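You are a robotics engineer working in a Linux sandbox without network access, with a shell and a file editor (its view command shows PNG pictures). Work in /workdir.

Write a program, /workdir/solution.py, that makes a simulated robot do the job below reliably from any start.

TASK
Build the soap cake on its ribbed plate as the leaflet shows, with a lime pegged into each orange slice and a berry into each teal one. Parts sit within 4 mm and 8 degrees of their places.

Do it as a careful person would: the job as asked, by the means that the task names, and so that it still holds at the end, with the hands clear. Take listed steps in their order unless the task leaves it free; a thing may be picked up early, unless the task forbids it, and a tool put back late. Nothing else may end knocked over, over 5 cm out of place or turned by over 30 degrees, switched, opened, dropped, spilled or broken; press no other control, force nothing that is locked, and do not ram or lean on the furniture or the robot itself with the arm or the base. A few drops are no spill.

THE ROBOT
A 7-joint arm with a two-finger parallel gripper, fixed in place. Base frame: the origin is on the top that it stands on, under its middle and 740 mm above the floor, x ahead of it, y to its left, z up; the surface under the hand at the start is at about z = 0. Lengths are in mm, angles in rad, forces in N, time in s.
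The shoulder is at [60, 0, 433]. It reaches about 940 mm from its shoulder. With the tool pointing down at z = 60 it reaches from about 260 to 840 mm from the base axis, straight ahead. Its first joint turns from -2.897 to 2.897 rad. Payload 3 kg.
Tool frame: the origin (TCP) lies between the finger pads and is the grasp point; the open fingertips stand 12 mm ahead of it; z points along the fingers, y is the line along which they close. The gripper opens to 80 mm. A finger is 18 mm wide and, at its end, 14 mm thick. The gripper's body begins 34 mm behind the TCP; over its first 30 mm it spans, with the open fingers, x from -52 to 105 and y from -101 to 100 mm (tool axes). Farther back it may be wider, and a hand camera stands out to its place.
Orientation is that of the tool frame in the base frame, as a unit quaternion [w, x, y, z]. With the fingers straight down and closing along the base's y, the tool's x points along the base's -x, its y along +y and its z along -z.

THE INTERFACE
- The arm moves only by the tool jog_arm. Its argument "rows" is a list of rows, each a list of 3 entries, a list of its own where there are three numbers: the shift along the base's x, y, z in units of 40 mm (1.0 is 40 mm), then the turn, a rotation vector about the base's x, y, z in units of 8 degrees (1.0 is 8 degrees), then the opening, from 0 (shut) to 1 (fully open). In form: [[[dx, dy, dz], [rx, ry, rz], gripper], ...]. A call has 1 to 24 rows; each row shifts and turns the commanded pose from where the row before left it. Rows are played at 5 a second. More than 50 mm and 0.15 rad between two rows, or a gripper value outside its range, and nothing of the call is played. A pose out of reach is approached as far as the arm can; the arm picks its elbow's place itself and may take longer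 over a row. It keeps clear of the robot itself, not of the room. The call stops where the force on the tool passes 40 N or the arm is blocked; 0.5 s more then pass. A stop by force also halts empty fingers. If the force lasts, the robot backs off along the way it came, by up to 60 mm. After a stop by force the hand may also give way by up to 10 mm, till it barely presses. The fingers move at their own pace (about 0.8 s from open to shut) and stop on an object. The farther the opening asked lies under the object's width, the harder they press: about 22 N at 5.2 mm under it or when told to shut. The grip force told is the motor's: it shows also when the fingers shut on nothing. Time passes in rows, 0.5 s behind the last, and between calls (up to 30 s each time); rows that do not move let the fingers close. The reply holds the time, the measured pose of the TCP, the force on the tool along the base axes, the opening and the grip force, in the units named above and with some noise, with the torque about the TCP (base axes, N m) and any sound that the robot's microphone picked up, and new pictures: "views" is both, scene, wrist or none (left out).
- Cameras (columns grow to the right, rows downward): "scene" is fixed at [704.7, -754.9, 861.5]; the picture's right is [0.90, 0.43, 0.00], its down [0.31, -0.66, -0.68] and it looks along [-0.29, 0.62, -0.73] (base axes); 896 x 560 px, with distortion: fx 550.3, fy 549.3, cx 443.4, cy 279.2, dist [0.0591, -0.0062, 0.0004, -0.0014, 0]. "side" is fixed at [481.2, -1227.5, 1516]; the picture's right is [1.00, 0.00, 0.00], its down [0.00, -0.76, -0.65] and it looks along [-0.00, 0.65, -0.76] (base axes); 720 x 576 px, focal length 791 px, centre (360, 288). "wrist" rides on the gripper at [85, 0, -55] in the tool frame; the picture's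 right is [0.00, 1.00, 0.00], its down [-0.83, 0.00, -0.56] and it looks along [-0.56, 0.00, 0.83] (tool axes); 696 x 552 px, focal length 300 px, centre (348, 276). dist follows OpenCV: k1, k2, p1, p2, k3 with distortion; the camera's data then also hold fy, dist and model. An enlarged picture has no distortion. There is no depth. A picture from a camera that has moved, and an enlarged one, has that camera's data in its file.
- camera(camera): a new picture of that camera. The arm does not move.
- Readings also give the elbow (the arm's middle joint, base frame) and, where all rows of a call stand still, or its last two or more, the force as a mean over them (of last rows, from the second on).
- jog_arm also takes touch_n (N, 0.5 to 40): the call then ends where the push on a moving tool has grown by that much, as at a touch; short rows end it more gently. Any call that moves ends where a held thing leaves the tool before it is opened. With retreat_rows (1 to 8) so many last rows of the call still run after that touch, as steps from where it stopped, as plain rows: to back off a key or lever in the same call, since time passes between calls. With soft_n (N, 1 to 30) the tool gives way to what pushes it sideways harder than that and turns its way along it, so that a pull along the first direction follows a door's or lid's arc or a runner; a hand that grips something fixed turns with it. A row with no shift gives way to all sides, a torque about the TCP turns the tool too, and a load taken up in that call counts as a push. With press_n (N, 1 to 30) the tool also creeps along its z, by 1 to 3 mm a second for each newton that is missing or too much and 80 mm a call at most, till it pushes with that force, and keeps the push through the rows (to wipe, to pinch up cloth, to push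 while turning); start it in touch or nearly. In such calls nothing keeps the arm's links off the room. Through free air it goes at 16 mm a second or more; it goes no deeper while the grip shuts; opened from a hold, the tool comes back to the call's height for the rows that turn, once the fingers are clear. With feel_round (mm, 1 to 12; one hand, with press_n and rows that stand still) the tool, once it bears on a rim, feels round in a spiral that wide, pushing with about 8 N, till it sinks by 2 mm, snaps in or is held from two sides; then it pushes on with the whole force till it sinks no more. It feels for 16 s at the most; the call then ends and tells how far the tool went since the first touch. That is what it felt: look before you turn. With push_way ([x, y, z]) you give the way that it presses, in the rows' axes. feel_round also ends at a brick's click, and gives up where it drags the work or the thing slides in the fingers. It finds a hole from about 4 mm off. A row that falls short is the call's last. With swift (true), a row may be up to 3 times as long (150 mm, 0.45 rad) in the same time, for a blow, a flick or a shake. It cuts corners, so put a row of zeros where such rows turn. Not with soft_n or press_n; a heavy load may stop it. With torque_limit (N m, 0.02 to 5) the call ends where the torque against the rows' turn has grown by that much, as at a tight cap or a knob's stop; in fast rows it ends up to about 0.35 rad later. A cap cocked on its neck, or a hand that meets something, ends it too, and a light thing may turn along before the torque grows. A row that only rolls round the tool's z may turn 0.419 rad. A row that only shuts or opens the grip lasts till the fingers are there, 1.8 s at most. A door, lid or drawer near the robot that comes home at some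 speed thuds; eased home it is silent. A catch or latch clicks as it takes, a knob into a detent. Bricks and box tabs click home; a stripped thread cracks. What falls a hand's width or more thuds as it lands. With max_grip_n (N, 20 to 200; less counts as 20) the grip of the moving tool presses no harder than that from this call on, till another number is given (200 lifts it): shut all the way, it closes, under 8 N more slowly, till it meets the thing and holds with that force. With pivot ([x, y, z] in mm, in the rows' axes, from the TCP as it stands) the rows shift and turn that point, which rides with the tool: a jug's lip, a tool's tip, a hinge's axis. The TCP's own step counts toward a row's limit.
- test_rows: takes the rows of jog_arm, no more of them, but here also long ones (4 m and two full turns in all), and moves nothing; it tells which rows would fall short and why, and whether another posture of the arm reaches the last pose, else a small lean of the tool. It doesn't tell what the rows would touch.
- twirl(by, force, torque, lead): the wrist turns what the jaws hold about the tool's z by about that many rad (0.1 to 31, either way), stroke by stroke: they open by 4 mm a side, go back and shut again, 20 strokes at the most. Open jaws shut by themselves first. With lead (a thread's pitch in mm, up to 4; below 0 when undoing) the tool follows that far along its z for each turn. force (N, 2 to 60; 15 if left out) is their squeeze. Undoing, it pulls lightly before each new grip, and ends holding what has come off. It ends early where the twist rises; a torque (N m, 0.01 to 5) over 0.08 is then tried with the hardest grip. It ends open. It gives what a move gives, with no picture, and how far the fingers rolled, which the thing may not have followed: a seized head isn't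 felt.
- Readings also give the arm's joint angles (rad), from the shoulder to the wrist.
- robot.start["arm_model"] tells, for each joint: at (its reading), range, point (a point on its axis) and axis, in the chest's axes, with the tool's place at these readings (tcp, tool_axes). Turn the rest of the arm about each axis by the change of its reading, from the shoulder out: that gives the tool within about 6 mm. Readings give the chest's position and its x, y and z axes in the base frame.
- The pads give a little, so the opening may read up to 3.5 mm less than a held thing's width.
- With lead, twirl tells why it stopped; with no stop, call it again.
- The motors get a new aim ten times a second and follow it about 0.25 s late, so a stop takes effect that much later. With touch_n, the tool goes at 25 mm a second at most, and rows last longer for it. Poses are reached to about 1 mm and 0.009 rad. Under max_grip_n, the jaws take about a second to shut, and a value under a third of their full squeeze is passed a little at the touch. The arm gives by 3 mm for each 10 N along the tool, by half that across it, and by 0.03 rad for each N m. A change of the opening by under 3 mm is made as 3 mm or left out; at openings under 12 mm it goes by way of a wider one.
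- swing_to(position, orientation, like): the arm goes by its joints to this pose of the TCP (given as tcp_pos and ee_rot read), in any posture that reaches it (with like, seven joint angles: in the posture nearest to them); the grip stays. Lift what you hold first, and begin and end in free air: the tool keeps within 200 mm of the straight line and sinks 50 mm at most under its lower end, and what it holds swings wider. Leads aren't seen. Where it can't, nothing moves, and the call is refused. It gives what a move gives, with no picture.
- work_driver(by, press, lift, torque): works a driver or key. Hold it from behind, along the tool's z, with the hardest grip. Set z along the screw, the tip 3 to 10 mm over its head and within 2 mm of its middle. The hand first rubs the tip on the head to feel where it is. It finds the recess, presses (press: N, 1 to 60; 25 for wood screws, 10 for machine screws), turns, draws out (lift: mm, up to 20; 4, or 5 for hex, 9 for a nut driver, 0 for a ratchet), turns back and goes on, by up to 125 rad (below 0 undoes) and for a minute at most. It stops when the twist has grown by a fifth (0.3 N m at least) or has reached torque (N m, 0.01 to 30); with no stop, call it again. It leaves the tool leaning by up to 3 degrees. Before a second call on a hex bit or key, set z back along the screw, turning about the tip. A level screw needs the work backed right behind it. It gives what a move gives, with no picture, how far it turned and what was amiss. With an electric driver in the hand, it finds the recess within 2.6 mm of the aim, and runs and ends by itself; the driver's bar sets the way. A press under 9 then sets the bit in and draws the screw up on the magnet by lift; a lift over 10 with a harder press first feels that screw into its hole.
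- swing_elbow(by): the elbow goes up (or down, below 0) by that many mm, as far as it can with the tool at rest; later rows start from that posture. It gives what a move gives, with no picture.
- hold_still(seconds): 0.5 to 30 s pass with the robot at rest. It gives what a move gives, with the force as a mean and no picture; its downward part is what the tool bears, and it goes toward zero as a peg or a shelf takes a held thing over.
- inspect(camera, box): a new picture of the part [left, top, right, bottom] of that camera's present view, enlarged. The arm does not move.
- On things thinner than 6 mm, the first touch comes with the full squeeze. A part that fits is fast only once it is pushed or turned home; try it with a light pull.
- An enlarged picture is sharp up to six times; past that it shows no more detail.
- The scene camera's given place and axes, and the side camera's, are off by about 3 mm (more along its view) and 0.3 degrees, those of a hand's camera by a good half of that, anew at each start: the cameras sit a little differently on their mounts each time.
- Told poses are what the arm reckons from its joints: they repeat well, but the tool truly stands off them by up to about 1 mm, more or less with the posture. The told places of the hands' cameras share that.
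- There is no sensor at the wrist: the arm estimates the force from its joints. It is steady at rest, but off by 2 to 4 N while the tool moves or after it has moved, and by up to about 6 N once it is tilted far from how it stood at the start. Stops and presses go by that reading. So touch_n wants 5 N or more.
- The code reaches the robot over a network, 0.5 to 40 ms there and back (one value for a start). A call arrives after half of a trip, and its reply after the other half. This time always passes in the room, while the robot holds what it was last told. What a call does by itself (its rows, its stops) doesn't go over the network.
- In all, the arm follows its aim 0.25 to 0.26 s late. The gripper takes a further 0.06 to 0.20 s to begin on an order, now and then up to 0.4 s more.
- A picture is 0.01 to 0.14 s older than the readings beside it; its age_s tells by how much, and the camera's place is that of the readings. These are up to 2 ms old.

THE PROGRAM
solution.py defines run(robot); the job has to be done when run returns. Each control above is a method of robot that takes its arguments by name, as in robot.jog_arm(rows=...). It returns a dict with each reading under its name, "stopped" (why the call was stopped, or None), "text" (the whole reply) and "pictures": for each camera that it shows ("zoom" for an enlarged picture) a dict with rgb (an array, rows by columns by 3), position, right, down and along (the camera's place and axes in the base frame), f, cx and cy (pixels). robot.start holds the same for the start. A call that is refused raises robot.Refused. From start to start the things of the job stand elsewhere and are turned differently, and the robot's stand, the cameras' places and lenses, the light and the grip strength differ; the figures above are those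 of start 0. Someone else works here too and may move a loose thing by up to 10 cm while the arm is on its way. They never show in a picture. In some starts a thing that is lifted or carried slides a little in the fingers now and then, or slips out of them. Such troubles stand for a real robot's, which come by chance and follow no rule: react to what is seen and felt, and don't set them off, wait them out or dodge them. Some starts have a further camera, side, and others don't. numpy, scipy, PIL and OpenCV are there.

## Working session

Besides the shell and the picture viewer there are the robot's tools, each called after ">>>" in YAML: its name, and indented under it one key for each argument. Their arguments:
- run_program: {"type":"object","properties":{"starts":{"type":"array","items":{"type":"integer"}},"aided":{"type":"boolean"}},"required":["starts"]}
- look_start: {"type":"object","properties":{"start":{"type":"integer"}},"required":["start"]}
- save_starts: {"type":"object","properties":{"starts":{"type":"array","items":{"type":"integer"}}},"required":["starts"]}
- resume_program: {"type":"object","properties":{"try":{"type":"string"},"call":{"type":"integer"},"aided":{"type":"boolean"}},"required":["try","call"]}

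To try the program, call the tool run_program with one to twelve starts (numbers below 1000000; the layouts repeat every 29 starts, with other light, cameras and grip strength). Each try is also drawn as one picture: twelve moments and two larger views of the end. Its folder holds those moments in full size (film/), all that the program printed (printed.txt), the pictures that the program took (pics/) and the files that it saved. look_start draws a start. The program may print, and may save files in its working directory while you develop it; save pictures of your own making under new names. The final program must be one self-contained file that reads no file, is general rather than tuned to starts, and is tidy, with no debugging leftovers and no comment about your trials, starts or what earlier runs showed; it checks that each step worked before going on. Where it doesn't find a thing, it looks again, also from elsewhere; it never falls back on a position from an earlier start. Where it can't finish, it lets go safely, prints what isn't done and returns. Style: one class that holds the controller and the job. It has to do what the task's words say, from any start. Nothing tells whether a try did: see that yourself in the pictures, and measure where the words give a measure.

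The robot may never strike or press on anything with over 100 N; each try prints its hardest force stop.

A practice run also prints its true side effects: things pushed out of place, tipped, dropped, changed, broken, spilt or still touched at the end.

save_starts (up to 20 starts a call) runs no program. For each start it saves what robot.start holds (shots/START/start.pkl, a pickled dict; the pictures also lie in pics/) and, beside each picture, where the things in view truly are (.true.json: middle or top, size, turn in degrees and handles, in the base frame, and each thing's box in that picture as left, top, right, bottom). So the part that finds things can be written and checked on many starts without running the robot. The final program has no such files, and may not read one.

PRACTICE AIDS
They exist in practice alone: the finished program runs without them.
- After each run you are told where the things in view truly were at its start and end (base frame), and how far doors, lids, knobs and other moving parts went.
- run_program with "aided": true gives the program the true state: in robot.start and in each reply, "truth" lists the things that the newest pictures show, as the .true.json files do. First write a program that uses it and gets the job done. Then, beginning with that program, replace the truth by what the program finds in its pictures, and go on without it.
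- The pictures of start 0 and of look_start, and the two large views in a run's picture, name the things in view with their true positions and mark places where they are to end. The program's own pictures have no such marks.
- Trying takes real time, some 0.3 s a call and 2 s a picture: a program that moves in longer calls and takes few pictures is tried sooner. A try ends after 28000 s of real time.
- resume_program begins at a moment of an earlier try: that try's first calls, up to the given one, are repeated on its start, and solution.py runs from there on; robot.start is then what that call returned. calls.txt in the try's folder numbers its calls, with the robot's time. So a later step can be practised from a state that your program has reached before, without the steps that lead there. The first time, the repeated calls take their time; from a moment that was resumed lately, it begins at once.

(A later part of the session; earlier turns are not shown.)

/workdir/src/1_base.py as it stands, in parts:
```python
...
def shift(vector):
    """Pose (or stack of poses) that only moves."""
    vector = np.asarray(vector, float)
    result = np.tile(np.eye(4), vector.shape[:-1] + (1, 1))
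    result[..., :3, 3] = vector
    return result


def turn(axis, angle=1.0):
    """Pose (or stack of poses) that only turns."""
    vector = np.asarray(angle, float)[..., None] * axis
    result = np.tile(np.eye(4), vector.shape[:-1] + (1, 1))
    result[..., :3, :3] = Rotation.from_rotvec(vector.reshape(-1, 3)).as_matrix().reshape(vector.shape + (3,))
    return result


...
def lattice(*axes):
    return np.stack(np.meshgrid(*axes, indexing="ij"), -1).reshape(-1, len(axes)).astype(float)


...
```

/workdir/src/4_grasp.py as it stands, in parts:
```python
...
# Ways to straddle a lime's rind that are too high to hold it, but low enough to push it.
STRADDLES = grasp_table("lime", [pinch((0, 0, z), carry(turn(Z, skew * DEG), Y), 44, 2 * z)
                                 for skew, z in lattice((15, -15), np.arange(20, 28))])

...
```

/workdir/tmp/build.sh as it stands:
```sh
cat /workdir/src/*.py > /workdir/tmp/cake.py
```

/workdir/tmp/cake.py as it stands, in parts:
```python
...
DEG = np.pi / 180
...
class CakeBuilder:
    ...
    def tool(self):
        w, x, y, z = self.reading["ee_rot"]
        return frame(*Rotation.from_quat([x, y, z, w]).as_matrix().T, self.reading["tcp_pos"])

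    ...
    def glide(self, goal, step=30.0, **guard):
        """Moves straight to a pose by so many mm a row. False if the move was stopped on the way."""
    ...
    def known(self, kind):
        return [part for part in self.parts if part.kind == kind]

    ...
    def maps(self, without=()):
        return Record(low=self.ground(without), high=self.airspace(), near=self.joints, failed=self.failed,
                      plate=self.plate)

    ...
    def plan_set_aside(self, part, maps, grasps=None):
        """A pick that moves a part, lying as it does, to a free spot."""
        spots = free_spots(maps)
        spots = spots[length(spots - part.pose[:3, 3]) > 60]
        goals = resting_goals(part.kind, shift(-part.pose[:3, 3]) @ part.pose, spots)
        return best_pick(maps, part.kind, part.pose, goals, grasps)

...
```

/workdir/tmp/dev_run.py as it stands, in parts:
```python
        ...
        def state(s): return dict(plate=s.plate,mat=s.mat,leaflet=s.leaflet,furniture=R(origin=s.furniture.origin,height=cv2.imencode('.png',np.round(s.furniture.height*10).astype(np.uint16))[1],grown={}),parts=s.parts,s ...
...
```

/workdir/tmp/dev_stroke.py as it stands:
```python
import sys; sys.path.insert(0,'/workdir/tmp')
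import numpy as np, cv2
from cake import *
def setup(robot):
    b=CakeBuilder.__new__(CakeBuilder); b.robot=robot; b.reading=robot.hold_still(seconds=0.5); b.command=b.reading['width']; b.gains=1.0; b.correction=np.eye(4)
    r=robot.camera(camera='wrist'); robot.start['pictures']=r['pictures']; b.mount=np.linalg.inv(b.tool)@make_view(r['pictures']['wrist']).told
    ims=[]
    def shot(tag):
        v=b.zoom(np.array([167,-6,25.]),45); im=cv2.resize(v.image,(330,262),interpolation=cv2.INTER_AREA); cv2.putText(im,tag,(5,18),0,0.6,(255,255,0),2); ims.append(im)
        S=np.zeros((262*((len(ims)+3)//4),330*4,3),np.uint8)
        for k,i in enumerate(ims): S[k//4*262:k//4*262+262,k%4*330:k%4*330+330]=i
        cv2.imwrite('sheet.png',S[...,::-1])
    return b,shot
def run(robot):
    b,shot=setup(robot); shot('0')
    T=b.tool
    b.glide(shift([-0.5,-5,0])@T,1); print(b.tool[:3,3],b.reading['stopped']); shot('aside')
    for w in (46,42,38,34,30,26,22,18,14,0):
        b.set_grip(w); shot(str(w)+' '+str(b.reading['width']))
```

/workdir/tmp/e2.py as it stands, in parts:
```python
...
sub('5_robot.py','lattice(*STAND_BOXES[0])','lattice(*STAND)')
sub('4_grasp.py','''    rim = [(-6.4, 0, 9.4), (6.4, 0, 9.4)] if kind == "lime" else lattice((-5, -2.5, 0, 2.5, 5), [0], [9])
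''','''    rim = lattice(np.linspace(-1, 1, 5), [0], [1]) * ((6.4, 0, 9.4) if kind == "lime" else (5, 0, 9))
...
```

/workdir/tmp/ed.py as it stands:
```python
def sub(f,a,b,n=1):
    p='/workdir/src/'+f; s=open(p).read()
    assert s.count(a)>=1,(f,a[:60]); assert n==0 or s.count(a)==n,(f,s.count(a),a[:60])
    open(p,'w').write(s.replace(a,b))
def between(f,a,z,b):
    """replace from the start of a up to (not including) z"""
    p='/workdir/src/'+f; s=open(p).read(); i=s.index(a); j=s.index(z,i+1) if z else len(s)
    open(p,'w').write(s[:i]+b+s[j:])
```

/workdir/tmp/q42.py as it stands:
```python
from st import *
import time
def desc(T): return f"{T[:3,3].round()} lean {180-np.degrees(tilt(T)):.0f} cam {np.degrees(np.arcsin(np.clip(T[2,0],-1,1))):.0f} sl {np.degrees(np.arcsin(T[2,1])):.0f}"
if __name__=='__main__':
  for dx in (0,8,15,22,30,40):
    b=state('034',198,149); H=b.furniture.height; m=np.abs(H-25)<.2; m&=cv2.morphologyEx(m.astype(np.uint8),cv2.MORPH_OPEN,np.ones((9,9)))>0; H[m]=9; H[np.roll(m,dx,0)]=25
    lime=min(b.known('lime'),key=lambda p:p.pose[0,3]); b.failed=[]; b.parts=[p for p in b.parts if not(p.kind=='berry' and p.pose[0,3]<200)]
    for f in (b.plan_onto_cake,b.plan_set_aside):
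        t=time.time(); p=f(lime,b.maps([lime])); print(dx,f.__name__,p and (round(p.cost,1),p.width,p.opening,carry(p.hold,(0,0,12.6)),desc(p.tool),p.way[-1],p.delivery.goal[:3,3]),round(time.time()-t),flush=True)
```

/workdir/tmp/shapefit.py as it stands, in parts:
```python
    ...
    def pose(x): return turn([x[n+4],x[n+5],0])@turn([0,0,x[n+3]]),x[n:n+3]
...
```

```bash
cd /workdir; for s in 24 53 82 111; do echo == $s; grep -A60 "PICK" runs/040_start$s/log.txt | grep -v "fit reach\|CUT\|complete" | cut -c1-150 | head -16; done
```

```text
== 24
   109 PICK lime [166.1  -5.8  25.6] t0 h15 cost 59.4 w44/54 [174.  -6.  42.] lean 35 cam -35 sl -0 way [101.   0.] -> [ 348. -185.    9.] t0 l35 7s #
   140   descend  to 0.0 short 0.1 err [-0.7  0.6] 0.5deg F [3.2 1.2 1.2] 
   158   rec lime [167.  -12.3  25.8] t0 h19 sup 1.08 n3 #21
   158 PICK lime [167.  -12.3  25.8] t0 h19 cost 59.0 w44/52 [171. -12.  46.] lean 57 cam 57 sl 0 way [100.   7.] -> [ 348. -185.    9.] t0 l57 7s #22
   183   descend  to 0.0 short 0.3 err [0.4 0.3] 0.0deg F [5.1 1.1 1.9] 
   209   rec lime [167.  -16.2  25.7] t0 h28 sup 1.08 n3 #24
   209 PICK lime [167.  -16.2  25.7] t0 h28 cost 59.5 w44/54 [175. -14.  42.] lean 35 cam -35 sl -0 way [74. 17.] -> [ 348. -185.    9.] t0 l35 7s #25
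   229   descend  to 0.0 short 0.4 err [0.  0.3] 0.5deg F [2.7 0.8 0.5] 
   250   rec lime [168.1 -21.2  25.6] t0 h33 sup 1.07 n3 #27
   250 PICK lime [168.1 -21.2  25.6] t0 h33 cost 19.9 w28/36 [175. -24.  43.] lean 55 cam 55 sl 0 way [ 94. -38.] -> [ 348. -185.    9.] t0 l55 2s #28
   270   descend  to 0.0 short 0.0 err [-0.   0.7] 0.4deg F [3.  2.1 1.1] 
   271   closed 11.0 21.0
   275   fit check_load lime #30 d [0.7 0.3 1.4] r [-1.4  0.8 -0.4] sup 0.50
   278   fit check_load lime #31 d [-0.   0.   0.1] r [-0.5 -0.3 -0.2] sup 0.52
   284   descend [ 353. -192.   43.] lean 55 cam 55 sl -2 to -0.7 short 0.0 err [0.2 0.1] 0.3deg F [-0.3  1.9  5.3] 
   306   rec lime [ 348.7 -184.1   25.3] t0 h-147 sup 1.04 n3 #32
== 53
   109 PICK lime [166.7  -5.9  25.1] t0 h-165 cost 60.6 w44/52 [171.  -6.  46.] lean 57 cam 57 sl 0 way [47.  0.] -> [438. 116.   9.] t0 l57 8s #19 ca
   144   descend  to 0.0 short 0.6 err [0.3 0. ] 0.2deg F [ 0.2 -0.9  0.1] 
   168   rec lime [166.6 -10.7  25.6] t0 h-158 sup 1.06 n3 #21
   168 PICK lime [166.6 -10.7  25.6] t0 h-158 cost 59.3 w44/54 [175. -10.  42.] lean 35 cam -35 sl -0 way [100.  13.] -> [228. 521.   9.] t0 l35 6s #2
   188   descend  to 0.0 short -0.1 err [-0.8  0. ] 0.2deg F [1.7 0.8 0.1] 
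   207   rec lime [167.1 -16.   25.6] t0 h31 sup 1.06 n3 #24
   224   rec lime [167.5 -15.5  25.7] t0 h-149 sup 1.06 n3 #26
   224 ### Setback: no grasp.
   240   rec lime [166.9 -16.   25.6] t0 h31 sup 1.06 n3 #28
   240 ### Setback: no grasp.
   258   rec lime [167.4 -15.5  25.6] t0 h31 sup 1.06 n3 #30
   258 ### Setback: no grasp.
== 82
   146 PICK lime [166.4  -6.4  26.1] t0 h-165 cost 58.4 w44/52 [171.  -6.  46.] lean 58 cam 58 sl 0 way [50.  0.] -> [ 348. -185.    9.] t0 l58 7s #19
   176   descend  to 0.0 short -0.2 err [-0.1  0.2] 0.3deg F [3.1 3.8 0.1] 
   199   rec lime [166.7 -10.3  26.2] t0 h25 sup 1.04 n3 #21
   199 PICK lime [166.7 -10.3  26.2] t0 h25 cost 59.0 w44/50 [175.  -9.  42.] lean 35 cam -35 sl 0 way [99. 18.] -> [ 348. -185.    9.] t0 l35 6s #22 
   220   descend  to 0.0 short -0.8 err [-0.3  0.4] 0.1deg F [ 1.   2.  -0.2] 
   238   rec lime [168.  -17.5  26.6] t0 h34 sup 1.03 n3 #24
   238 PICK lime [168.  -17.5  26.6] t0 h34 cost 18.6 w28/54 [175. -20.  44.] lean 55 cam 55 sl -0 way [ 71. -27.] -> [ 348. -185.    9.] t0 l55 3s #2
   257   descend  to 0.0 short 0.3 err [0.4 0.3] 0.2deg F [ 2.1  2.9 -0.7] 
   258   closed 10.1 22.7
   263   fit check_load lime #27 d [0.8 2.  5.6] r [ -3.4 -10.9  -7.6] sup 0.58
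   266   fit check_load lime #28 d [ 0.3  0.1 -0. ] r [-0.2 -0.3 -0.4] sup 0.58
   272   descend [ 357. -198.   43.] lean 66 cam 65 sl -9 to -0.7 short -0.2 err [-0.5 -0. ] 0.2deg F [1.7 3.6 0.7] 
   295   rec lime [ 348.3 -185.1   25.5] t0 h34 sup 1.05 n3 #29
== 111
   139 PICK lime [166.8  -6.3  25.2] t0 h15 cost 60.4 w44/52 [171.  -6.  46.] lean 58 cam 58 sl 0 way [47.  0.] -> [ 348. -185.    9.] t0 l58 7s #19 c
   170   descend  to 0.0 short -0.7 err [-0.  0.] 0.6deg F [0.2 2.2 0.9] 
   193   rec lime [167.1 -11.6  25.4] t0 h24 sup 1.07 n3 #21
   193 PICK lime [167.1 -11.6  25.4] t0 h24 cost 60.0 w44/52 [175. -10.  42.] lean 35 cam -35 sl 0 way [100.  16.] -> [ 348. -185.    9.] t0 l35 6s #2
   213   descend  to 0.0 short -0.8 err [-0.2 -0.6] 0.6deg F [-0.4  0.8  1.3] 
   232   rec lime [168.5 -19.8  25.3] t0 h-149 sup 1.07 n3 #24
   248   rec lime [168.5 -19.4  25.2] t0 h-149 sup 1.07 n3 #26
   248 ### Setback: no grasp.
   265   rec lime [168.4 -19.7  25.2] t0 h-149 sup 1.07 n3 #28
   265 ### Setback: no grasp.
   282   rec lime [168.6 -19.4  25.4] t0 h31 sup 1.07 n3 #30
   282 ### Setback: no grasp.
```

```bash
cd /workdir/tmp; python - <<'E'
from ed import *
sub('4_grasp.py','''44, 2 * z)
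                                 for skew, z in lattice((15, -15), np.arange(20, 28))])''','''44, 2 * z + abs(skew))
                                 for skew, z in lattice((15, -15, 21, -21, 27, -27), np.arange(22, 28))])''')
E
sh build.sh; python - <<'E'
from q42 import *
b=state('034',198,149); lime=min(b.known('lime'),key=lambda p:p.pose[0,3]); b.failed=[]
for h in (20,24,28,31,34,37):
  for x,y in ((165.5,-10),(166.5,-15),(168,-20)):
    lime.pose=shift([x,y,9.2])@turn(Z,h*DEG); b.failed=[]; 
    p=b.plan_set_aside(lime,b.maps([lime])) or b.plan_set_aside(lime,b.maps([lime]),STRADDLES)
    print(h,x,p and (p.width.round(),np.degrees(np.arccos(abs(p.hold[1,0]))).round(),desc(p.tool)))
E
```

```text
20 165.5 (np.float64(44.0), np.float64(75.0), '[173.  -9.  42.] lean 35 cam -35 sl -0')
20 166.5 (np.float64(44.0), np.float64(75.0), '[174. -14.  42.] lean 35 cam -35 sl -0')
20 168 (np.float64(44.0), np.float64(75.0), '[173. -20.  42.] lean 35 cam -35 sl -0')
24 165.5 (np.float64(44.0), np.float64(69.0), '[174. -10.  42.] lean 35 cam -35 sl -0')
24 166.5 (np.float64(44.0), np.float64(75.0), '[174. -14.  42.] lean 35 cam -35 sl -0')
24 168 (np.float64(44.0), np.float64(75.0), '[176. -19.  42.] lean 35 cam -35 sl -0')
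28 165.5 (np.float64(44.0), np.float64(69.0), '[173.  -9.  42.] lean 35 cam -35 sl -0')
28 166.5 (np.float64(44.0), np.float64(69.0), '[174. -14.  42.] lean 35 cam -35 sl -0')
28 168 (np.float64(44.0), np.float64(75.0), '[176. -18.  42.] lean 35 cam -35 sl -0')
31 165.5 (np.float64(44.0), np.float64(63.0), '[173.  -9.  42.] lean 35 cam -35 sl -0')
31 166.5 (np.float64(44.0), np.float64(69.0), '[174. -14.  42.] lean 35 cam -35 sl -0')
31 168 (np.float64(44.0), np.float64(69.0), '[176. -19.  42.] lean 35 cam -35 sl -0')
34 165.5 (np.float64(44.0), np.float64(63.0), '[173.  -9.  42.] lean 35 cam -35 sl -0')
34 166.5 (np.float64(44.0), np.float64(63.0), '[174. -14.  42.] lean 35 cam -35 sl -0')
34 168 (np.float64(28.0), np.float64(35.0), '[175. -23.  43.] lean 55 cam 55 sl -0')
37 165.5 None
37 166.5 (np.float64(44.0), np.float64(63.0), '[174. -14.  42.] lean 35 cam -35 sl -0')
37 168 (np.float64(28.0), np.float64(35.0), '[175. -22.  43.] lean 55 cam 55 sl -0')
```

>>> run_program:
  starts: [53,111,140,198,2,147,176]

```text
start 53: the program ran to its end; ended at 310 s after 265 calls; force stops 0; side effects: none; picture: runs/041_start53/film.png
truly, at the start (base frame, mm): lemongrass soap slice middle [205.0, 355.0, 29.0], turned -180.0 degrees; pegged soap lime middle [166.0, -6.0, 25.0], turned 15.0 degrees; mint soap slice middle [174.0, 437.0, 29.0], turned 2.0 degrees; soap berry middle [177.0, -97.0, 26.0], turned 36.0 degrees; lemongrass soap slice middle [467.0, 531.0, 29.0], turned 2.0 degrees; pegged soap lime middle [257.0, -144.0, 25.0], turned -158.0 degrees; mint soap slice middle [172.0, 592.0, 29.0], turned -35.0 degrees; soap berry middle [442.0, 287.0, 26.0], turned 174.0 degrees; lemongrass soap slice middle [311.0, 488.0, 29.0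], turned -6.0 degrees; pegged soap lime middle [391.0, 65.0, 25.0], turned 73.0 degrees; mint soap slice middle [432.0, 403.0, 29.0], turned -72.0 degrees; soap berry middle [456.0, -46.0, 26.0], turned -88.0 degrees; lemongrass soap slice middle [285.0, 347.0, 29.0], turned 57.0 degrees; pegged soap lime middle [423.0, 222.0, 25.0], turned -179.0 degrees; mint soap slice middle [316.0, 632.0, 24.0], turned -7.0 degrees; soap berry middle [443.0, -2.0, 26.0], turned 151.0 degrees
truly, at the end (base frame, mm): lemongrass soap slice middle [205.0, 355.0, 29.0], turned -180.0 degrees; pegged soap lime middle [140.0, -38.0, 10.0], turned -172.0 degrees; mint soap slice middle [174.0, 437.0, 29.0], turned 2.0 degrees; soap berry middle [177.0, -97.0, 26.0], turned 36.0 degrees; lemongrass soap slice middle [467.0, 531.0, 29.0], turned 2.0 degrees; pegged soap lime middle [257.0, -144.0, 25.0], turned -158.0 degrees; mint soap slice middle [172.0, 592.0, 29.0], turned -35.0 degrees; soap berry middle [442.0, 287.0, 26.0], turned 174.0 degrees; lemongrass soap slice middle [311.0, 488.0, 29.0], turned -6.0 degrees; pegged soap lime middle [391.0, 65.0, 25.0], turned 73.0 degrees; mint soap slice middle [432.0, 403.0, 29.0], turned -72.0 degrees; soap berry middle [456.0, -46.0, 26.0], turned -88.0 degrees; lemongrass soap slice middle [285.0, 347.0, 29.0], turned 57.0 degrees; pegged soap lime middle [423.0, 222.0, 25.0], turned -179.0 degrees; mint soap slice middle [316.0, 632.0, 24.0], turned -7.0 degrees; soap berry middle [443.0, -2.0, 26.0], turned 151.0 degrees
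383MB 244s 3 setbacks; CUT

start 111: the program ran to its end; ended at 217 s after 210 calls; force stops 0; side effects: none; picture: runs/041_start111/film.png
truly, at the start (base frame, mm): lemongrass soap slice middle [205.0, 355.0, 29.0], turned -180.0 degrees; pegged soap lime middle [166.0, -6.0, 25.0], turned 15.0 degrees; mint soap slice middle [174.0, 437.0, 29.0], turned 2.0 degrees; soap berry middle [177.0, -97.0, 26.0], turned 36.0 degrees; lemongrass soap slice middle [467.0, 531.0, 29.0], turned 2.0 degrees; pegged soap lime middle [257.0, -144.0, 25.0], turned -158.0 degrees; mint soap slice middle [172.0, 592.0, 29.0], turned -35.0 degrees; soap berry middle [442.0, 287.0, 26.0], turned 174.0 degrees; lemongrass soap slice middle [311.0, 488.0, 29.0], turned -6.0 degrees; pegged soap lime middle [391.0, 65.0, 25.0], turned 73.0 degrees; mint soap slice middle [432.0, 403.0, 29.0], turned -72.0 degrees; soap berry middle [456.0, -46.0, 26.0], turned -88.0 degrees; lemongrass soap slice middle [285.0, 347.0, 29.0], turned 57.0 degrees; pegged soap lime middle [423.0, 222.0, 25.0], turned -179.0 degrees; mint soap slice middle [316.0, 632.0, 24.0], turned -7.0 degrees; soap berry middle [443.0, -2.0, 26.0], turned 151.0 degrees
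truly, at the end (base frame, mm): lemongrass soap slice middle [205.0, 355.0, 29.0], turned -180.0 degrees; pegged soap lime middle [117.0, -59.0, 7.0], turned -80.0 degrees; mint soap slice middle [174.0, 437.0, 29.0], turned 2.0 degrees; soap berry middle [177.0, -97.0, 26.0], turned 36.0 degrees; lemongrass soap slice middle [467.0, 531.0, 29.0], turned 2.0 degrees; pegged soap lime middle [257.0, -144.0, 25.0], turned -158.0 degrees; mint soap slice middle [172.0, 592.0, 29.0], turned -35.0 degrees; soap berry middle [442.0, 287.0, 26.0], turned 174.0 degrees; lemongrass soap slice middle [311.0, 488.0, 29.0], turned -6.0 degrees; pegged soap lime middle [391.0, 65.0, 25.0], turned 73.0 degrees; mint soap slice middle [432.0, 403.0, 29.0], turned -72.0 degrees; soap berry middle [456.0, -46.0, 26.0], turned -88.0 degrees; lemongrass soap slice middle [285.0, 347.0, 29.0], turned 57.0 degrees; pegged soap lime middle [423.0, 222.0, 25.0], turned -179.0 degrees; mint soap slice middle [316.0, 632.0, 24.0], turned -7.0 degrees; soap berry middle [443.0, -2.0, 26.0], turned 151.0 degrees
380MB 190s 3 setbacks; CUT

start 140: the program ran to its end; ended at 309 s after 244 calls; force stops 0; side effects: none; picture: runs/041_start140/film.png
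truly, at the start (base frame, mm): lemongrass soap slice middle [205.0, 355.0, 29.0], turned -180.0 degrees; pegged soap lime middle [166.0, -6.0, 25.0], turned 15.0 degrees; mint soap slice middle [174.0, 437.0, 29.0], turned 2.0 degrees; soap berry middle [177.0, -97.0, 26.0], turned 36.0 degrees; lemongrass soap slice middle [467.0, 531.0, 29.0], turned 2.0 degrees; pegged soap lime middle [257.0, -144.0, 25.0], turned -158.0 degrees; mint soap slice middle [172.0, 592.0, 29.0], turned -35.0 degrees; soap berry middle [442.0, 287.0, 26.0], turned 174.0 degrees; lemongrass soap slice middle [311.0, 488.0, 29.0], turned -6.0 degrees; pegged soap lime middle [391.0, 65.0, 25.0], turned 73.0 degrees; mint soap slice middle [432.0, 403.0, 29.0], turned -72.0 degrees; soap berry middle [456.0, -46.0, 26.0], turned -88.0 degrees; lemongrass soap slice middle [285.0, 347.0, 29.0], turned 57.0 degrees; pegged soap lime middle [423.0, 222.0, 25.0], turned -179.0 degrees; mint soap slice middle [316.0, 632.0, 24.0], turned -7.0 degrees; soap berry middle [443.0, -2.0, 26.0], turned 151.0 degrees
truly, at the end (base frame, mm): lemongrass soap slice middle [205.0, 355.0, 29.0], turned -180.0 degrees; pegged soap lime middle [148.0, -31.0, 13.0], turned -171.0 degrees; mint soap slice middle [174.0, 437.0, 29.0], turned 2.0 degrees; soap berry middle [177.0, -97.0, 26.0], turned 36.0 degrees; lemongrass soap slice middle [467.0, 531.0, 29.0], turned 2.0 degrees; pegged soap lime middle [257.0, -144.0, 25.0], turned -158.0 degrees; mint soap slice middle [172.0, 592.0, 29.0], turned -35.0 degrees; soap berry middle [442.0, 287.0, 26.0], turned 174.0 degrees; lemongrass soap slice middle [311.0, 488.0, 29.0], turned -6.0 degrees; pegged soap lime middle [391.0, 65.0, 25.0], turned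 73.0 degrees; mint soap slice middle [432.0, 403.0, 29.0], turned -72.0 degrees; soap berry middle [456.0, -46.0, 26.0], turned -88.0 degrees; lemongrass soap slice middle [285.0, 347.0, 29.0], turned 57.0 degrees; pegged soap lime middle [423.0, 222.0, 25.0], turned -179.0 degrees; mint soap slice middle [316.0, 632.0, 24.0], turned -7.0 degrees; soap berry middle [443.0, -2.0, 26.0], turned 151.0 degrees
397MB 251s 4 setbacks; CUT

start 198: the program ran to its end; ended at 335 s after 256 calls; force stops 0; side effects: none; picture: runs/041_start198/film.png
truly, at the start (base frame, mm): lemongrass soap slice middle [205.0, 355.0, 29.0], turned -180.0 degrees; pegged soap lime middle [166.0, -6.0, 25.0], turned 15.0 degrees; mint soap slice middle [174.0, 437.0, 29.0], turned 2.0 degrees; soap berry middle [177.0, -97.0, 26.0], turned 36.0 degrees; lemongrass soap slice middle [467.0, 531.0, 29.0], turned 2.0 degrees; pegged soap lime middle [257.0, -144.0, 25.0], turned -158.0 degrees; mint soap slice middle [172.0, 592.0, 29.0], turned -35.0 degrees; soap berry middle [442.0, 287.0, 26.0], turned 174.0 degrees; lemongrass soap slice middle [311.0, 488.0, 29.0], turned -6.0 degrees; pegged soap lime middle [391.0, 65.0, 25.0], turned 73.0 degrees; mint soap slice middle [432.0, 403.0, 29.0], turned -72.0 degrees; soap berry middle [456.0, -46.0, 26.0], turned -88.0 degrees; lemongrass soap slice middle [285.0, 347.0, 29.0], turned 57.0 degrees; pegged soap lime middle [423.0, 222.0, 25.0], turned -179.0 degrees; mint soap slice middle [316.0, 632.0, 24.0], turned -7.0 degrees; soap berry middle [443.0, -2.0, 26.0], turned 151.0 degrees
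truly, at the end (base frame, mm): lemongrass soap slice middle [205.0, 355.0, 29.0], turned -180.0 degrees; pegged soap lime middle [349.0, -185.0, 25.0], turned 39.0 degrees; mint soap slice middle [174.0, 437.0, 29.0], turned 2.0 degrees; lemongrass soap slice middle [467.0, 531.0, 29.0], turned 2.0 degrees; pegged soap lime middle [257.0, -144.0, 25.0], turned -158.0 degrees; mint soap slice middle [172.0, 592.0, 29.0], turned -35.0 degrees; soap berry middle [442.0, 287.0, 26.0], turned 174.0 degrees; lemongrass soap slice middle [311.0, 488.0, 29.0], turned -6.0 degrees; pegged soap lime middle [391.0, 65.0, 25.0], turned 73.0 degrees; mint soap slice middle [432.0, 403.0, 29.0], turned -72.0 degrees; soap berry middle [456.0, -46.0, 26.0], turned -88.0 degrees; lemongrass soap slice middle [285.0, 347.0, 29.0], turned 57.0 degrees; pegged soap lime middle [423.0, 222.0, 25.0], turned -179.0 degrees; mint soap slice middle [316.0, 632.0, 24.0], turned -7.0 degrees; soap berry middle [443.0, -2.0, 26.0], turned 151.0 degrees; round rose soap middle [387.0, 535.0, 38.0], turned -90.0 degrees
429MB 268s 1 setbacks; CUT

start 2: the program ran to its end; ended at 362 s after 290 calls; force stops 0; side effects: none; picture: runs/041_start2/film.png
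truly, at the start (base frame, mm): lemongrass soap slice middle [356.0, 219.0, 20.0], turned 63.0 degrees; pegged soap lime middle [160.0, -79.0, 25.0], turned 150.0 degrees; mint soap slice middle [776.0, 401.0, 24.0], turned -76.0 degrees; soap berry middle [209.0, -104.0, 26.0], turned -165.0 degrees; lemongrass soap slice middle [801.0, 114.0, 29.0], turned -132.0 degrees; pegged soap lime middle [224.0, -189.0, 25.0], turned 26.0 degrees; mint soap slice middle [578.0, 402.0, 24.0], turned 36.0 degrees; soap berry middle [503.0, -60.0, 26.0], turned 41.0 degrees; lemongrass soap slice middle [884.0, 211.0, 29.0], turned 28.0 degrees; pegged soap lime middle [445.0, -151.0, 16.0], turned -52.0 degrees; mint soap slice middle [641.0, 114.0, 29.0], turned 57.0 degrees; soap berry middle [395.0, -223.0, 26.0], turned 14.0 degrees; lemongrass soap slice middle [603.0, 182.0, 29.0], turned 135.0 degrees; pegged soap lime middle [465.0, -133.0, 25.0], turned 35.0 degrees; mint soap slice middle [691.0, 212.0, 29.0], turned -80.0 degrees; soap berry middle [554.0, 1.0, 26.0], turned 103.0 degrees
truly, at the end (base frame, mm): lemongrass soap slice middle [356.0, 219.0, 20.0], turned 63.0 degrees; pegged soap lime middle [325.0, -309.0, 25.0], turned 105.0 degrees; mint soap slice middle [776.0, 401.0, 24.0], turned -76.0 degrees; soap berry middle [560.0, 276.0, 26.0], turned -163.0 degrees; lemongrass soap slice middle [801.0, 114.0, 29.0], turned -132.0 degrees; pegged soap lime middle [224.0, -189.0, 25.0], turned 26.0 degrees; mint soap slice middle [578.0, 402.0, 24.0], turned 36.0 degrees; soap berry middle [503.0, -60.0, 26.0], turned 41.0 degrees; lemongrass soap slice middle [884.0, 211.0, 29.0], turned 28.0 degrees; pegged soap lime middle [445.0, -151.0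, 16.0], turned -52.0 degrees; mint soap slice middle [641.0, 114.0, 29.0], turned 57.0 degrees; soap berry middle [395.0, -223.0, 26.0], turned 14.0 degrees; lemongrass soap slice middle [603.0, 182.0, 29.0], turned 135.0 degrees; pegged soap lime middle [465.0, -133.0, 25.0], turned 35.0 degrees; mint soap slice middle [691.0, 212.0, 29.0], turned -80.0 degrees; soap berry middle [554.0, 1.0, 26.0], turned 103.0 degrees
430MB 276s 2 setbacks; CUT

start 147: the program ran to its end; ended at 280 s after 243 calls; force stops 0; side effects: none; picture: runs/041_start147/film.png
truly, at the start (base frame, mm): lemongrass soap slice middle [356.0, 219.0, 20.0], turned 63.0 degrees; pegged soap lime middle [161.0, -78.0, 25.0], turned 150.0 degrees; mint soap slice middle [776.0, 401.0, 24.0], turned -76.0 degrees; soap berry middle [209.0, -104.0, 26.0], turned -165.0 degrees; lemongrass soap slice middle [801.0, 114.0, 29.0], turned -132.0 degrees; pegged soap lime middle [224.0, -189.0, 25.0], turned 26.0 degrees; mint soap slice middle [578.0, 402.0, 24.0], turned 36.0 degrees; soap berry middle [503.0, -60.0, 26.0], turned 41.0 degrees; lemongrass soap slice middle [884.0, 212.0, 29.0], turned 28.0 degrees; pegged soap lime middle [445.0, -151.0, 16.0], turned -52.0 degrees; mint soap slice middle [641.0, 114.0, 29.0], turned 57.0 degrees; soap berry middle [395.0, -223.0, 26.0], turned 14.0 degrees; lemongrass soap slice middle [603.0, 182.0, 29.0], turned 135.0 degrees; pegged soap lime middle [465.0, -133.0, 25.0], turned 35.0 degrees; mint soap slice middle [691.0, 212.0, 29.0], turned -80.0 degrees; soap berry middle [554.0, 1.0, 26.0], turned 103.0 degrees
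truly, at the end (base frame, mm): lemongrass soap slice middle [356.0, 219.0, 20.0], turned 63.0 degrees; pegged soap lime middle [137.0, 17.0, 7.0], turned -140.0 degrees; mint soap slice middle [776.0, 401.0, 24.0], turned -76.0 degrees; soap berry middle [560.0, 278.0, 26.0], turned -166.0 degrees; lemongrass soap slice middle [801.0, 114.0, 29.0], turned -132.0 degrees; pegged soap lime middle [224.0, -189.0, 25.0], turned 26.0 degrees; mint soap slice middle [578.0, 402.0, 24.0], turned 36.0 degrees; soap berry middle [503.0, -60.0, 26.0], turned 41.0 degrees; lemongrass soap slice middle [884.0, 212.0, 29.0], turned 28.0 degrees; pegged soap lime middle [445.0, -151.0, 16.0], turned -52.0 degrees; mint soap slice middle [641.0, 114.0, 29.0], turned 57.0 degrees; soap berry middle [395.0, -223.0, 26.0], turned 14.0 degrees; lemongrass soap slice middle [603.0, 182.0, 29.0], turned 135.0 degrees; pegged soap lime middle [465.0, -133.0, 25.0], turned 35.0 degrees; mint soap slice middle [691.0, 212.0, 29.0], turned -80.0 degrees; soap berry middle [554.0, 1.0, 26.0], turned 103.0 degrees
422MB 225s 3 setbacks; CUT

start 176: the program ran to its end; ended at 311 s after 279 calls; force stops 0; side effects: none; picture: runs/041_start176/film.png
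truly, at the start (base frame, mm): lemongrass soap slice middle [356.0, 219.0, 20.0], turned 63.0 degrees; pegged soap lime middle [161.0, -78.0, 25.0], turned 150.0 degrees; mint soap slice middle [776.0, 401.0, 24.0], turned -76.0 degrees; soap berry middle [209.0, -104.0, 26.0], turned -165.0 degrees; lemongrass soap slice middle [801.0, 114.0, 29.0], turned -132.0 degrees; pegged soap lime middle [224.0, -189.0, 25.0], turned 26.0 degrees; mint soap slice middle [578.0, 402.0, 24.0], turned 36.0 degrees; soap berry middle [503.0, -60.0, 26.0], turned 41.0 degrees; lemongrass soap slice middle [884.0, 212.0, 29.0], turned 28.0 degrees; pegged soap lime middle [445.0, -151.0, 16.0], turned -52.0 degrees; mint soap slice middle [641.0, 114.0, 29.0], turned 57.0 degrees; soap berry middle [395.0, -223.0, 26.0], turned 14.0 degrees; lemongrass soap slice middle [603.0, 182.0, 29.0], turned 135.0 degrees; pegged soap lime middle [465.0, -133.0, 25.0], turned 35.0 degrees; mint soap slice middle [691.0, 212.0, 29.0], turned -80.0 degrees; soap berry middle [554.0, 1.0, 26.0], turned 103.0 degrees
truly, at the end (base frame, mm): lemongrass soap slice middle [356.0, 219.0, 20.0], turned 63.0 degrees; pegged soap lime middle [325.0, -308.0, 25.0], turned 105.0 degrees; mint soap slice middle [776.0, 401.0, 24.0], turned -76.0 degrees; soap berry middle [561.0, 276.0, 26.0], turned -166.0 degrees; lemongrass soap slice middle [801.0, 114.0, 29.0], turned -132.0 degrees; pegged soap lime middle [224.0, -189.0, 25.0], turned 26.0 degrees; mint soap slice middle [578.0, 402.0, 24.0], turned 36.0 degrees; soap berry middle [503.0, -60.0, 26.0], turned 41.0 degrees; lemongrass soap slice middle [884.0, 212.0, 29.0], turned 28.0 degrees; pegged soap lime middle [445.0, -151.0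, 16.0], turned -52.0 degrees; mint soap slice middle [641.0, 114.0, 29.0], turned 57.0 degrees; soap berry middle [395.0, -223.0, 26.0], turned 14.0 degrees; lemongrass soap slice middle [603.0, 182.0, 29.0], turned 135.0 degrees; pegged soap lime middle [465.0, -133.0, 25.0], turned 35.0 degrees; mint soap slice middle [691.0, 212.0, 29.0], turned -80.0 degrees; soap berry middle [554.0, 1.0, 26.0], turned 103.0 degrees
420MB 242s 2 setbacks; CUT
```

```bash
cd /workdir; for s in 53 111 140 198 2 147 176; do echo == $s; grep -A60 "PICK" runs/041_start$s/log.txt | grep -v "fit reach\|CUT\|complete\|descend\|rec lime" | sed 's/way.*//; s/->.*//' | cut -c1-150 | head -12; done
```

```text
== 53
   129 PICK lime [166.9  -6.5  25.6] t0 h-165 cost 74.3 w44/54 [175.  -6.  42.] lean 35 cam -35 sl -0 
   179 PICK lime [166.7 -13.6  25.7] t0 h20 cost 74.3 w44/54 [175. -13.  42.] lean 35 cam -35 sl 0 
   218 PICK lime [166.9 -21.2  25.6] t0 h26 cost 75.0 w44/52 [175. -20.  42.] lean 35 cam -35 sl 0 
   257 PICK lime [168.2 -28.2  25.7] t0 h32 cost 19.2 w28/42 [177. -32.  41.] lean 53 cam 53 sl -0 
   279   closed 0.0 25.7
   284 SEARCH [169. -28.  10.] {'lime': 1}
   305 ### Setback: the fingers missed the lime part.
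   310 ### Setback: no grasp.
== 111
   132 PICK lime [166.6  -6.4  25.2] t0 h-165 cost 71.8 w44/50 [172.  -6.  42.] lean 35 cam -35 sl -0 
   181 ### Setback: no grasp.
   181 SEARCH [327. 190.   0.] {'lime': 1}
   216 ### Setback: no grasp.
== 140
   102 PICK lime [166.6  -5.8  25.3] t0 h15 cost 74.9 w44/52 [175.  -6.  42.] lean 35 cam -35 sl -0 
   158 PICK lime [166.5 -11.4  25. ] t0 h20 cost 75.9 w44/50 [174. -11.  42.] lean 35 cam -35 sl 0 
   199 PICK lime [167.5 -18.1  25.3] t0 h-152 cost 75.1 w44/52 [175. -16.  42.] lean 35 cam -35 sl -0 
   238 PICK lime [168.4 -22.5  25. ] t0 h-148 cost 81.7 w44/52 [173. -22.  46.] lean 58 cam 58 sl 0 
   297 ### Setback: no grasp.
   303 ### Setback: no grasp.
   309 ### Setback: no grasp.
== 198
   102 PICK lime [166.2  -6.1  25.6] t0 h-165 cost 74.4 w44/54 [174.  -6.  42.] lean 35 cam -35 sl -0 
   157 PICK lime [167.2 -12.7  26.3] t0 h20 cost 72.9 w44/52 [175. -12.  42.] lean 35 cam -35 sl 0 
   199 PICK lime [167.8 -19.6  26.2] t0 h25 cost 74.1 w44/50 [176. -18.  42.] lean 35 cam -35 sl 0 
   239 PICK lime [169.3 -25.5  26.3] t0 h31 cost 76.0 w44/50 [175. -25.  42.] lean 35 cam -35 sl 0 
   279 PICK lime [170.1 -29.2  25.9] t0 h38 cost 15.6 w22/36 [179. -33.  41.] lean 53 cam 53 sl -0 
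   298   closed 11.1 22.0
   302   fit check_load lime #33 d [ 3.2 -5.2  1.8] r [15.2 14.5 14.7] sup 0.52
   306   fit check_load lime #34 d [ 0.2 -0.3 -0.4] r [ 2.3 -0.6  1.4] sup 0.55
== 2
   173 PICK berry [ 208.9 -104.6   26.3] t0 h-2 cost 1.2 w20/46 [ 211. -105.   40.] lean 15 cam 15 sl -0  
   209 SEARCH [ 209. -104.   10.] {'berry': 1}
   253   rec berry [ 208.4 -104.2   25.6] t0 h-2 sup 1.00 n3 #24
   253 ### Setback: the fingers missed the berry part.
   253 PICK berry [ 208.4 -104.2   25.6] t0 h-2 cost 2.8 w20/28 [ 210. -103.   35.] lean 30 cam 30 sl -0 
   274   closed 17.9 24.5
   278   fit check_load berry #27 d [0.3 0.1 0.4] r [-0.1 -0.6 -0. ] sup 0.48
   284   fit check_load berry #28 d [-0.  -0.   0.3] r [-0.1 -0.9 -0. ] sup 0.45
   305   rec berry [560.3 275.9  25.3] t0 h-3 sup 0.96 n3 #29
   305 PICK lime [160.7 -79.2  25.7] t0 h-29 cost 6.1 w46/54 [170. -85.  27.] lean 40 cam 40 sl -0 
   326   closed 46.0 25.3
   330   fit check_load lime #32 d [0.1 0.1 0.3] r [-0.5  0.3 -0.2] sup 1.00
== 147
   153 PICK berry [ 208.4 -103.7   25.9] t0 h2 cost 1.5 w20/46 [ 210. -106.   41.] lean 15 cam 15 sl -0  
   165   test_rows would fall short: row 1, 2 (row 1: the arm would meet the robot's body; short by 10.0 mm and 0.0 rad; another posture of the arm re
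   165 ### Setback: the arm cannot go straight down here.
   165 PICK berry [ 208.3 -103.4   25.9] t0 h4 cost 3.8 w20/28 [ 205. -105.   37.] lean 22 cam 22 sl 0  
   194   closed 18.2 20.4
   197   fit check_load berry #24 d [ 0.1 -0.1  0.2] r [0.  0.2 0.1] sup 0.51
   197   REFUSED swing_to it found no 
   197   REFUSED swing_to it found no 
   200   REFUSED swing_to it found no 
   203   REFUSED swing_to it found no 
   204   REFUSED swing_to it found no 
   206   REFUSED swing_to it found no 
== 176
   179 PICK berry [ 209.3 -104.    25.7] t0 h7 cost 1.3 w20/46 [ 211. -105.   40.] lean 15 cam 15 sl 0  
   192   test_rows would fall short: row 1, 2 (row 1: the arm would meet the robot's body; short by 11.0 mm and 0.0 rad; another posture of the arm re
   192 ### Setback: the arm cannot go straight down here.
   192 PICK berry [ 209.3 -103.5   25.7] t0 h5 cost 2.5 w20/28 [ 206. -105.   37.] lean 23 cam 23 sl 0  
   209   closed 18.2 23.8
   213   fit check_load berry #24 d [-0.   0.1  0.2] r [-0.1  0.2 -0. ] sup 0.53
   213   REFUSED swing_to it found no 
   213   REFUSED swing_to it found no 
   216   REFUSED swing_to it found no 
   216   REFUSED swing_to it found no 
   216   REFUSED swing_to it found no 
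   219   REFUSED swing_to it found no 
```

```bash
cd /workdir; grep -A60 "PICK" runs/041_start147/log.txt | cut -c1-230 | tail -n +6; echo; grep -A6 "PICK" runs/041_start2/log.txt | cut -c1-200 | head -6; grep -A4 "PICK lime" runs/041_start176/log.txt | cut -c1-200;  grep -A4 "PICK lime" runs/041_start111/log.txt | cut -c1-200; grep -A4 "PICK lime" runs/041_start140/log.txt | cut -c1-200 | tail -5; grep -A4 "PICK lime" runs/041_start53/log.txt | cut -c1-200 | tail -5
```

```text
   185   fit reach_for berry #23 d [ 0.2 -0.5  0. ] r [0.  0.  0.1] sup 0.98
   192   descend  to 0.0 short -0.1 err [0.1 0.5] 0.5deg F [-0.5 -0.9  0.2] 
   194   closed 18.2 20.4
   197   fit check_load berry #24 d [ 0.1 -0.1  0.2] r [0.  0.2 0.1] sup 0.51
   197   REFUSED swing_to it found no way there; nothing moved [0.59, 0.79, -1.03, 2.75, -2.11, -0.45, 1.32] [1.31, 1.1, -1.72, 2.85, -0.89, 0.58, -0.04]
   197   REFUSED swing_to it found no way there; nothing moved [0.59, 0.79, -1.03, 2.75, -2.11, -0.45, 1.32] [0.95, 0.94, -1.38, 2.8, -1.5, 0.06, 0.64]
   200   REFUSED swing_to it found no way there; nothing moved [0.94, 0.93, -1.38, 2.8, -1.51, 0.08, 0.65] [1.31, 1.1, -1.72, 2.85, -0.89, 0.58, -0.04]
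   203   REFUSED swing_to it found no way there; nothing moved [1.31, 1.11, -1.72, 2.86, -0.88, 0.57, -0.04] [2.02, 1.4, -2.41, 2.96, 0.33, 1.61, -1.39]
   204   REFUSED swing_to it found no way there; nothing moved [1.66, 1.27, -2.06, 2.91, -0.26, 1.09, -0.73] [2.02, 1.4, -2.41, 2.96, 0.33, 1.61, -1.39]
   206   REFUSED swing_to it found no way there; nothing moved [1.83, 1.35, -2.23, 2.94, 0.05, 1.35, -1.07] [2.02, 1.4, -2.41, 2.96, 0.33, 1.61, -1.39]
   207   REFUSED swing_to it found no way there; nothing moved [1.91, 1.39, -2.31, 2.94, 0.2, 1.48, -1.24] [2.02, 1.4, -2.41, 2.96, 0.33, 1.61, -1.39]
   217   fit check_load berry #25 d [-0.2 -0.1  0.1] r [-0.  -0.4  0. ] sup 0.48
   223   descend [557. 276.  37.] lean 22 cam 22 sl -0 to -0.7 short 0.1 err [0.4 0.2] 0.2deg F [-0.6  0.7  2.8] 
   238   rec berry [560.1 277.6  25.6] t0 h-4 sup 0.97 n3 #26
   238 PICK lime [160.2 -78.3  25.5] t0 h-29 cost 5.6 w46/56 [170. -84.  27.] lean 40 cam 40 sl 0 way [ 76. -43.] -> [ 325. -308.    9.] t0 l40 3s #27 call 216
   247   fit reach_for lime #28 d [ 0.5 -0.2  0. ] r [-0.  -0.1  0. ] sup 1.05
   257   descend  to 0.0 short 0.0 err [-0.7 -0.3] 0.3deg F [ 0.7 -0.8  0.5] 
   258   closed 0.0 15.8
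   263 SEARCH [161. -79.   9.] {'lime': 1}
   280 ### Setback: the fingers missed the lime part.
   280 CUT #29 18
   280 ### The cake is complete.

   173 PICK berry [ 208.9 -104.6   26.3] t0 h-2 cost 1.2 w20/46 [ 211. -105.   40.] lean 15 cam 15 sl -0  -> [560. 276.   9.] t0 l15 9s #22 call 171
   189   fit reach_for berry #23 d [-0.3  0.7  0. ] r [-0.   0.  -0.8] sup 0.99
   206   descend  to 0.0 short 41.4 err [ 0.2 -0.2] 0.2deg F [1.5 0.2 0.4] 
   209 SEARCH [ 209. -104.   10.] {'berry': 1}
   253   rec berry [ 208.4 -104.2   25.6] t0 h-2 sup 1.00 n3 #24
   253 ### Setback: the fingers missed the berry part.
   260 PICK lime [160.9 -78.6  24.8] t0 h-29 cost 5.6 w46/56 [170. -84.  26.] lean 40 cam 40 sl 0 way [ 77. -43.] -> [ 326. -308.    9.] t0 l40 2s #27 call 243
   269   fit reach_for lime #28 d [0.5 0.2 0. ] r [-0.  -0.1  0. ] sup 1.07
   279   descend  to 0.0 short 0.0 err [-0.4 -0. ] 0.4deg F [ 2.6 -2.9  1.3] 
   281   closed 45.8 24.0
   285   fit check_load lime #29 d [0.1 0.  0.2] r [-0.5  0.4 -0.2] sup 1.01
   132 PICK lime [166.6  -6.4  25.2] t0 h-165 cost 71.8 w44/50 [172.  -6.  42.] lean 35 cam -35 sl -0 way [102.   0.] -> [ 348. -185.    9.] t0 l35 12s #19 call 162
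   153   fit reach_for lime #20 d [1.  0.3 0.1] r [-0.   0.  -0.1] sup 0.99
   163   descend  to 0.0 short -0.4 err [-0.3  0. ] 0.2deg F [-0.9  0.6  0.2] 
   181   rec lime [117.5 -59.5   7.7] t93 h-74 sup 0.64 n3 #21
   181 ### Setback: no grasp.
   238 PICK lime [168.4 -22.5  25. ] t0 h-148 cost 81.7 w44/52 [173. -22.  46.] lean 58 cam 58 sl 0 way [76. 15.] -> [ 348. -185.    9.] t0 l58 8s #28 call 198
   253   fit reach_for lime #29 d [-0.3 -0.2 -0. ] r [-0.1  0.1 -0.1] sup 1.05
   262   descend  to 0.0 short -0.1 err [-0.3 -0.1] 0.2deg F [-1.3  0.8  1. ] 
   288   rec lime [148.9 -31.2  13.9] t126 h9 sup 1.02 n3 #30
   297   rec lime [149.7 -31.2  14.5] t126 h9 sup 1.03 n2 #32
   257 PICK lime [168.2 -28.2  25.7] t0 h32 cost 19.2 w28/42 [177. -32.  41.] lean 53 cam 53 sl -0 way [ 93. -39.] -> [438. 116.   9.] t0 l53 2s #28 call 230
   267   fit reach_for lime #29 d [ 0.7  0.4 -0. ] r [-0.   0.   0.2] sup 1.00
   277   descend  to 0.0 short -0.9 err [ 0.3 -0.1] 0.3deg F [ 0. -1.  1.] 
   279   closed 0.0 25.7
   284 SEARCH [169. -28.  10.] {'lime': 1}
```

```bash
cd /workdir; python - <<'E'
s=open('tmp/dev_stroke.py').read()
s=s[:s.index('def run(')]+'''def run(robot):
    b,shot=setup(robot)
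    T=b.tool; T=shift([178.5,-10.4,41.8])@turn(Z,-9*DEG)@shift(-T[:3,3])@T
    b.glide(T,1); print(b.tool[:3,3],b.reading['stopped'],b.tool[:3,1]); shot('turned')
    for d in (6,9,12,15,18,21,24):
        b.glide(shift(d*np.array([0.342,0.94,0]))@T,1.5,touch_n=8); shot(str(d))
'''
open('tmp/dev_stroke.py','w').write(s)
E
cat > solution.py <<'E'
import sys; sys.path.insert(0,'/workdir/tmp')
from dev_stroke import run
E
```

```text
(no output)
```

>>> resume_program:
  try: "036_start53"
  call: 150

```text
start 53: the program ran to its end; ended at 155 s after 18 calls; force stops 0; side effects: none; picture: runs/042_start53/film.png
truly, at the start (base frame, mm): lemongrass soap slice middle [205.0, 355.0, 29.0], turned -180.0 degrees; pegged soap lime middle [166.0, -6.0, 25.0], turned 15.0 degrees; mint soap slice middle [174.0, 437.0, 29.0], turned 2.0 degrees; soap berry middle [177.0, -97.0, 26.0], turned 36.0 degrees; lemongrass soap slice middle [467.0, 531.0, 29.0], turned 2.0 degrees; pegged soap lime middle [257.0, -144.0, 25.0], turned -158.0 degrees; mint soap slice middle [172.0, 592.0, 29.0], turned -35.0 degrees; soap berry middle [442.0, 287.0, 26.0], turned 174.0 degrees; lemongrass soap slice middle [311.0, 488.0, 29.0], turned -6.0 degrees; pegged soap lime middle [391.0, 65.0, 25.0], turned 73.0 degrees; mint soap slice middle [432.0, 403.0, 29.0], turned -72.0 degrees; soap berry middle [456.0, -46.0, 26.0], turned -88.0 degrees; lemongrass soap slice middle [285.0, 347.0, 29.0], turned 57.0 degrees; pegged soap lime middle [423.0, 222.0, 25.0], turned -179.0 degrees; mint soap slice middle [316.0, 632.0, 24.0], turned -7.0 degrees; soap berry middle [443.0, -2.0, 26.0], turned 151.0 degrees
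truly, at the end (base frame, mm): lemongrass soap slice middle [205.0, 355.0, 29.0], turned -180.0 degrees; pegged soap lime middle [163.0, 7.0, 25.0], turned 35.0 degrees; mint soap slice middle [174.0, 437.0, 29.0], turned 2.0 degrees; soap berry middle [177.0, -97.0, 26.0], turned 36.0 degrees; lemongrass soap slice middle [467.0, 531.0, 29.0], turned 2.0 degrees; mint soap slice middle [172.0, 592.0, 29.0], turned -35.0 degrees; soap berry middle [442.0, 287.0, 26.0], turned 174.0 degrees; lemongrass soap slice middle [311.0, 488.0, 29.0], turned -6.0 degrees; pegged soap lime middle [391.0, 65.0, 25.0], turned 73.0 degrees; mint soap slice middle [432.0, 403.0, 29.0], turned -72.0 degrees; soap berry middle [456.0, -46.0, 26.0], turned -88.0 degrees; lemongrass soap slice middle [285.0, 347.0, 29.0], turned 57.0 degrees; pegged soap lime middle [423.0, 222.0, 25.0], turned -179.0 degrees; mint soap slice middle [316.0, 632.0, 24.0], turned -7.0 degrees; soap berry middle [443.0, -2.0, 26.0], turned 151.0 degrees; round rose soap middle [387.0, 535.0, 38.0], turned -90.0 degrees
[178.7 -10.3  41.9] None [-0.34377561 -0.9390456   0.00341856]
```

View /workdir/runs/042_start53/sheet.png

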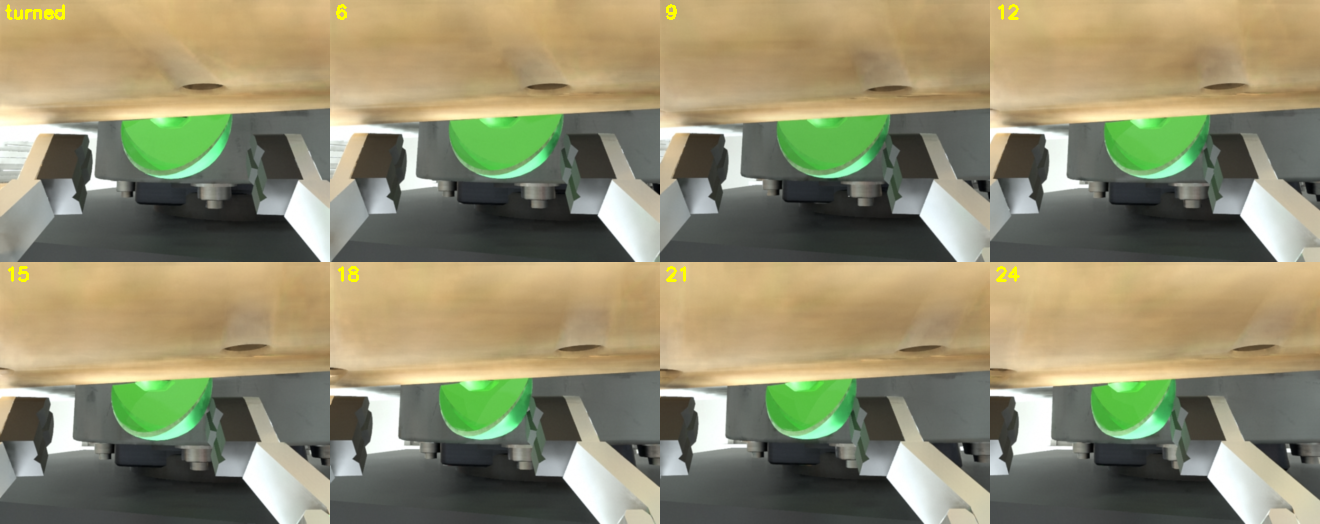

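```bash
cd /workdir; sed -i 's/for d in (6,9,12,15,18,21,24):/for d in (24,28,32,36,40,44,48):/; s/d\*np.array(\[0.342,0.94,0\])/d*np.array([0.1,1,0])/' tmp/dev_stroke.py
```

```text
(no output)
```

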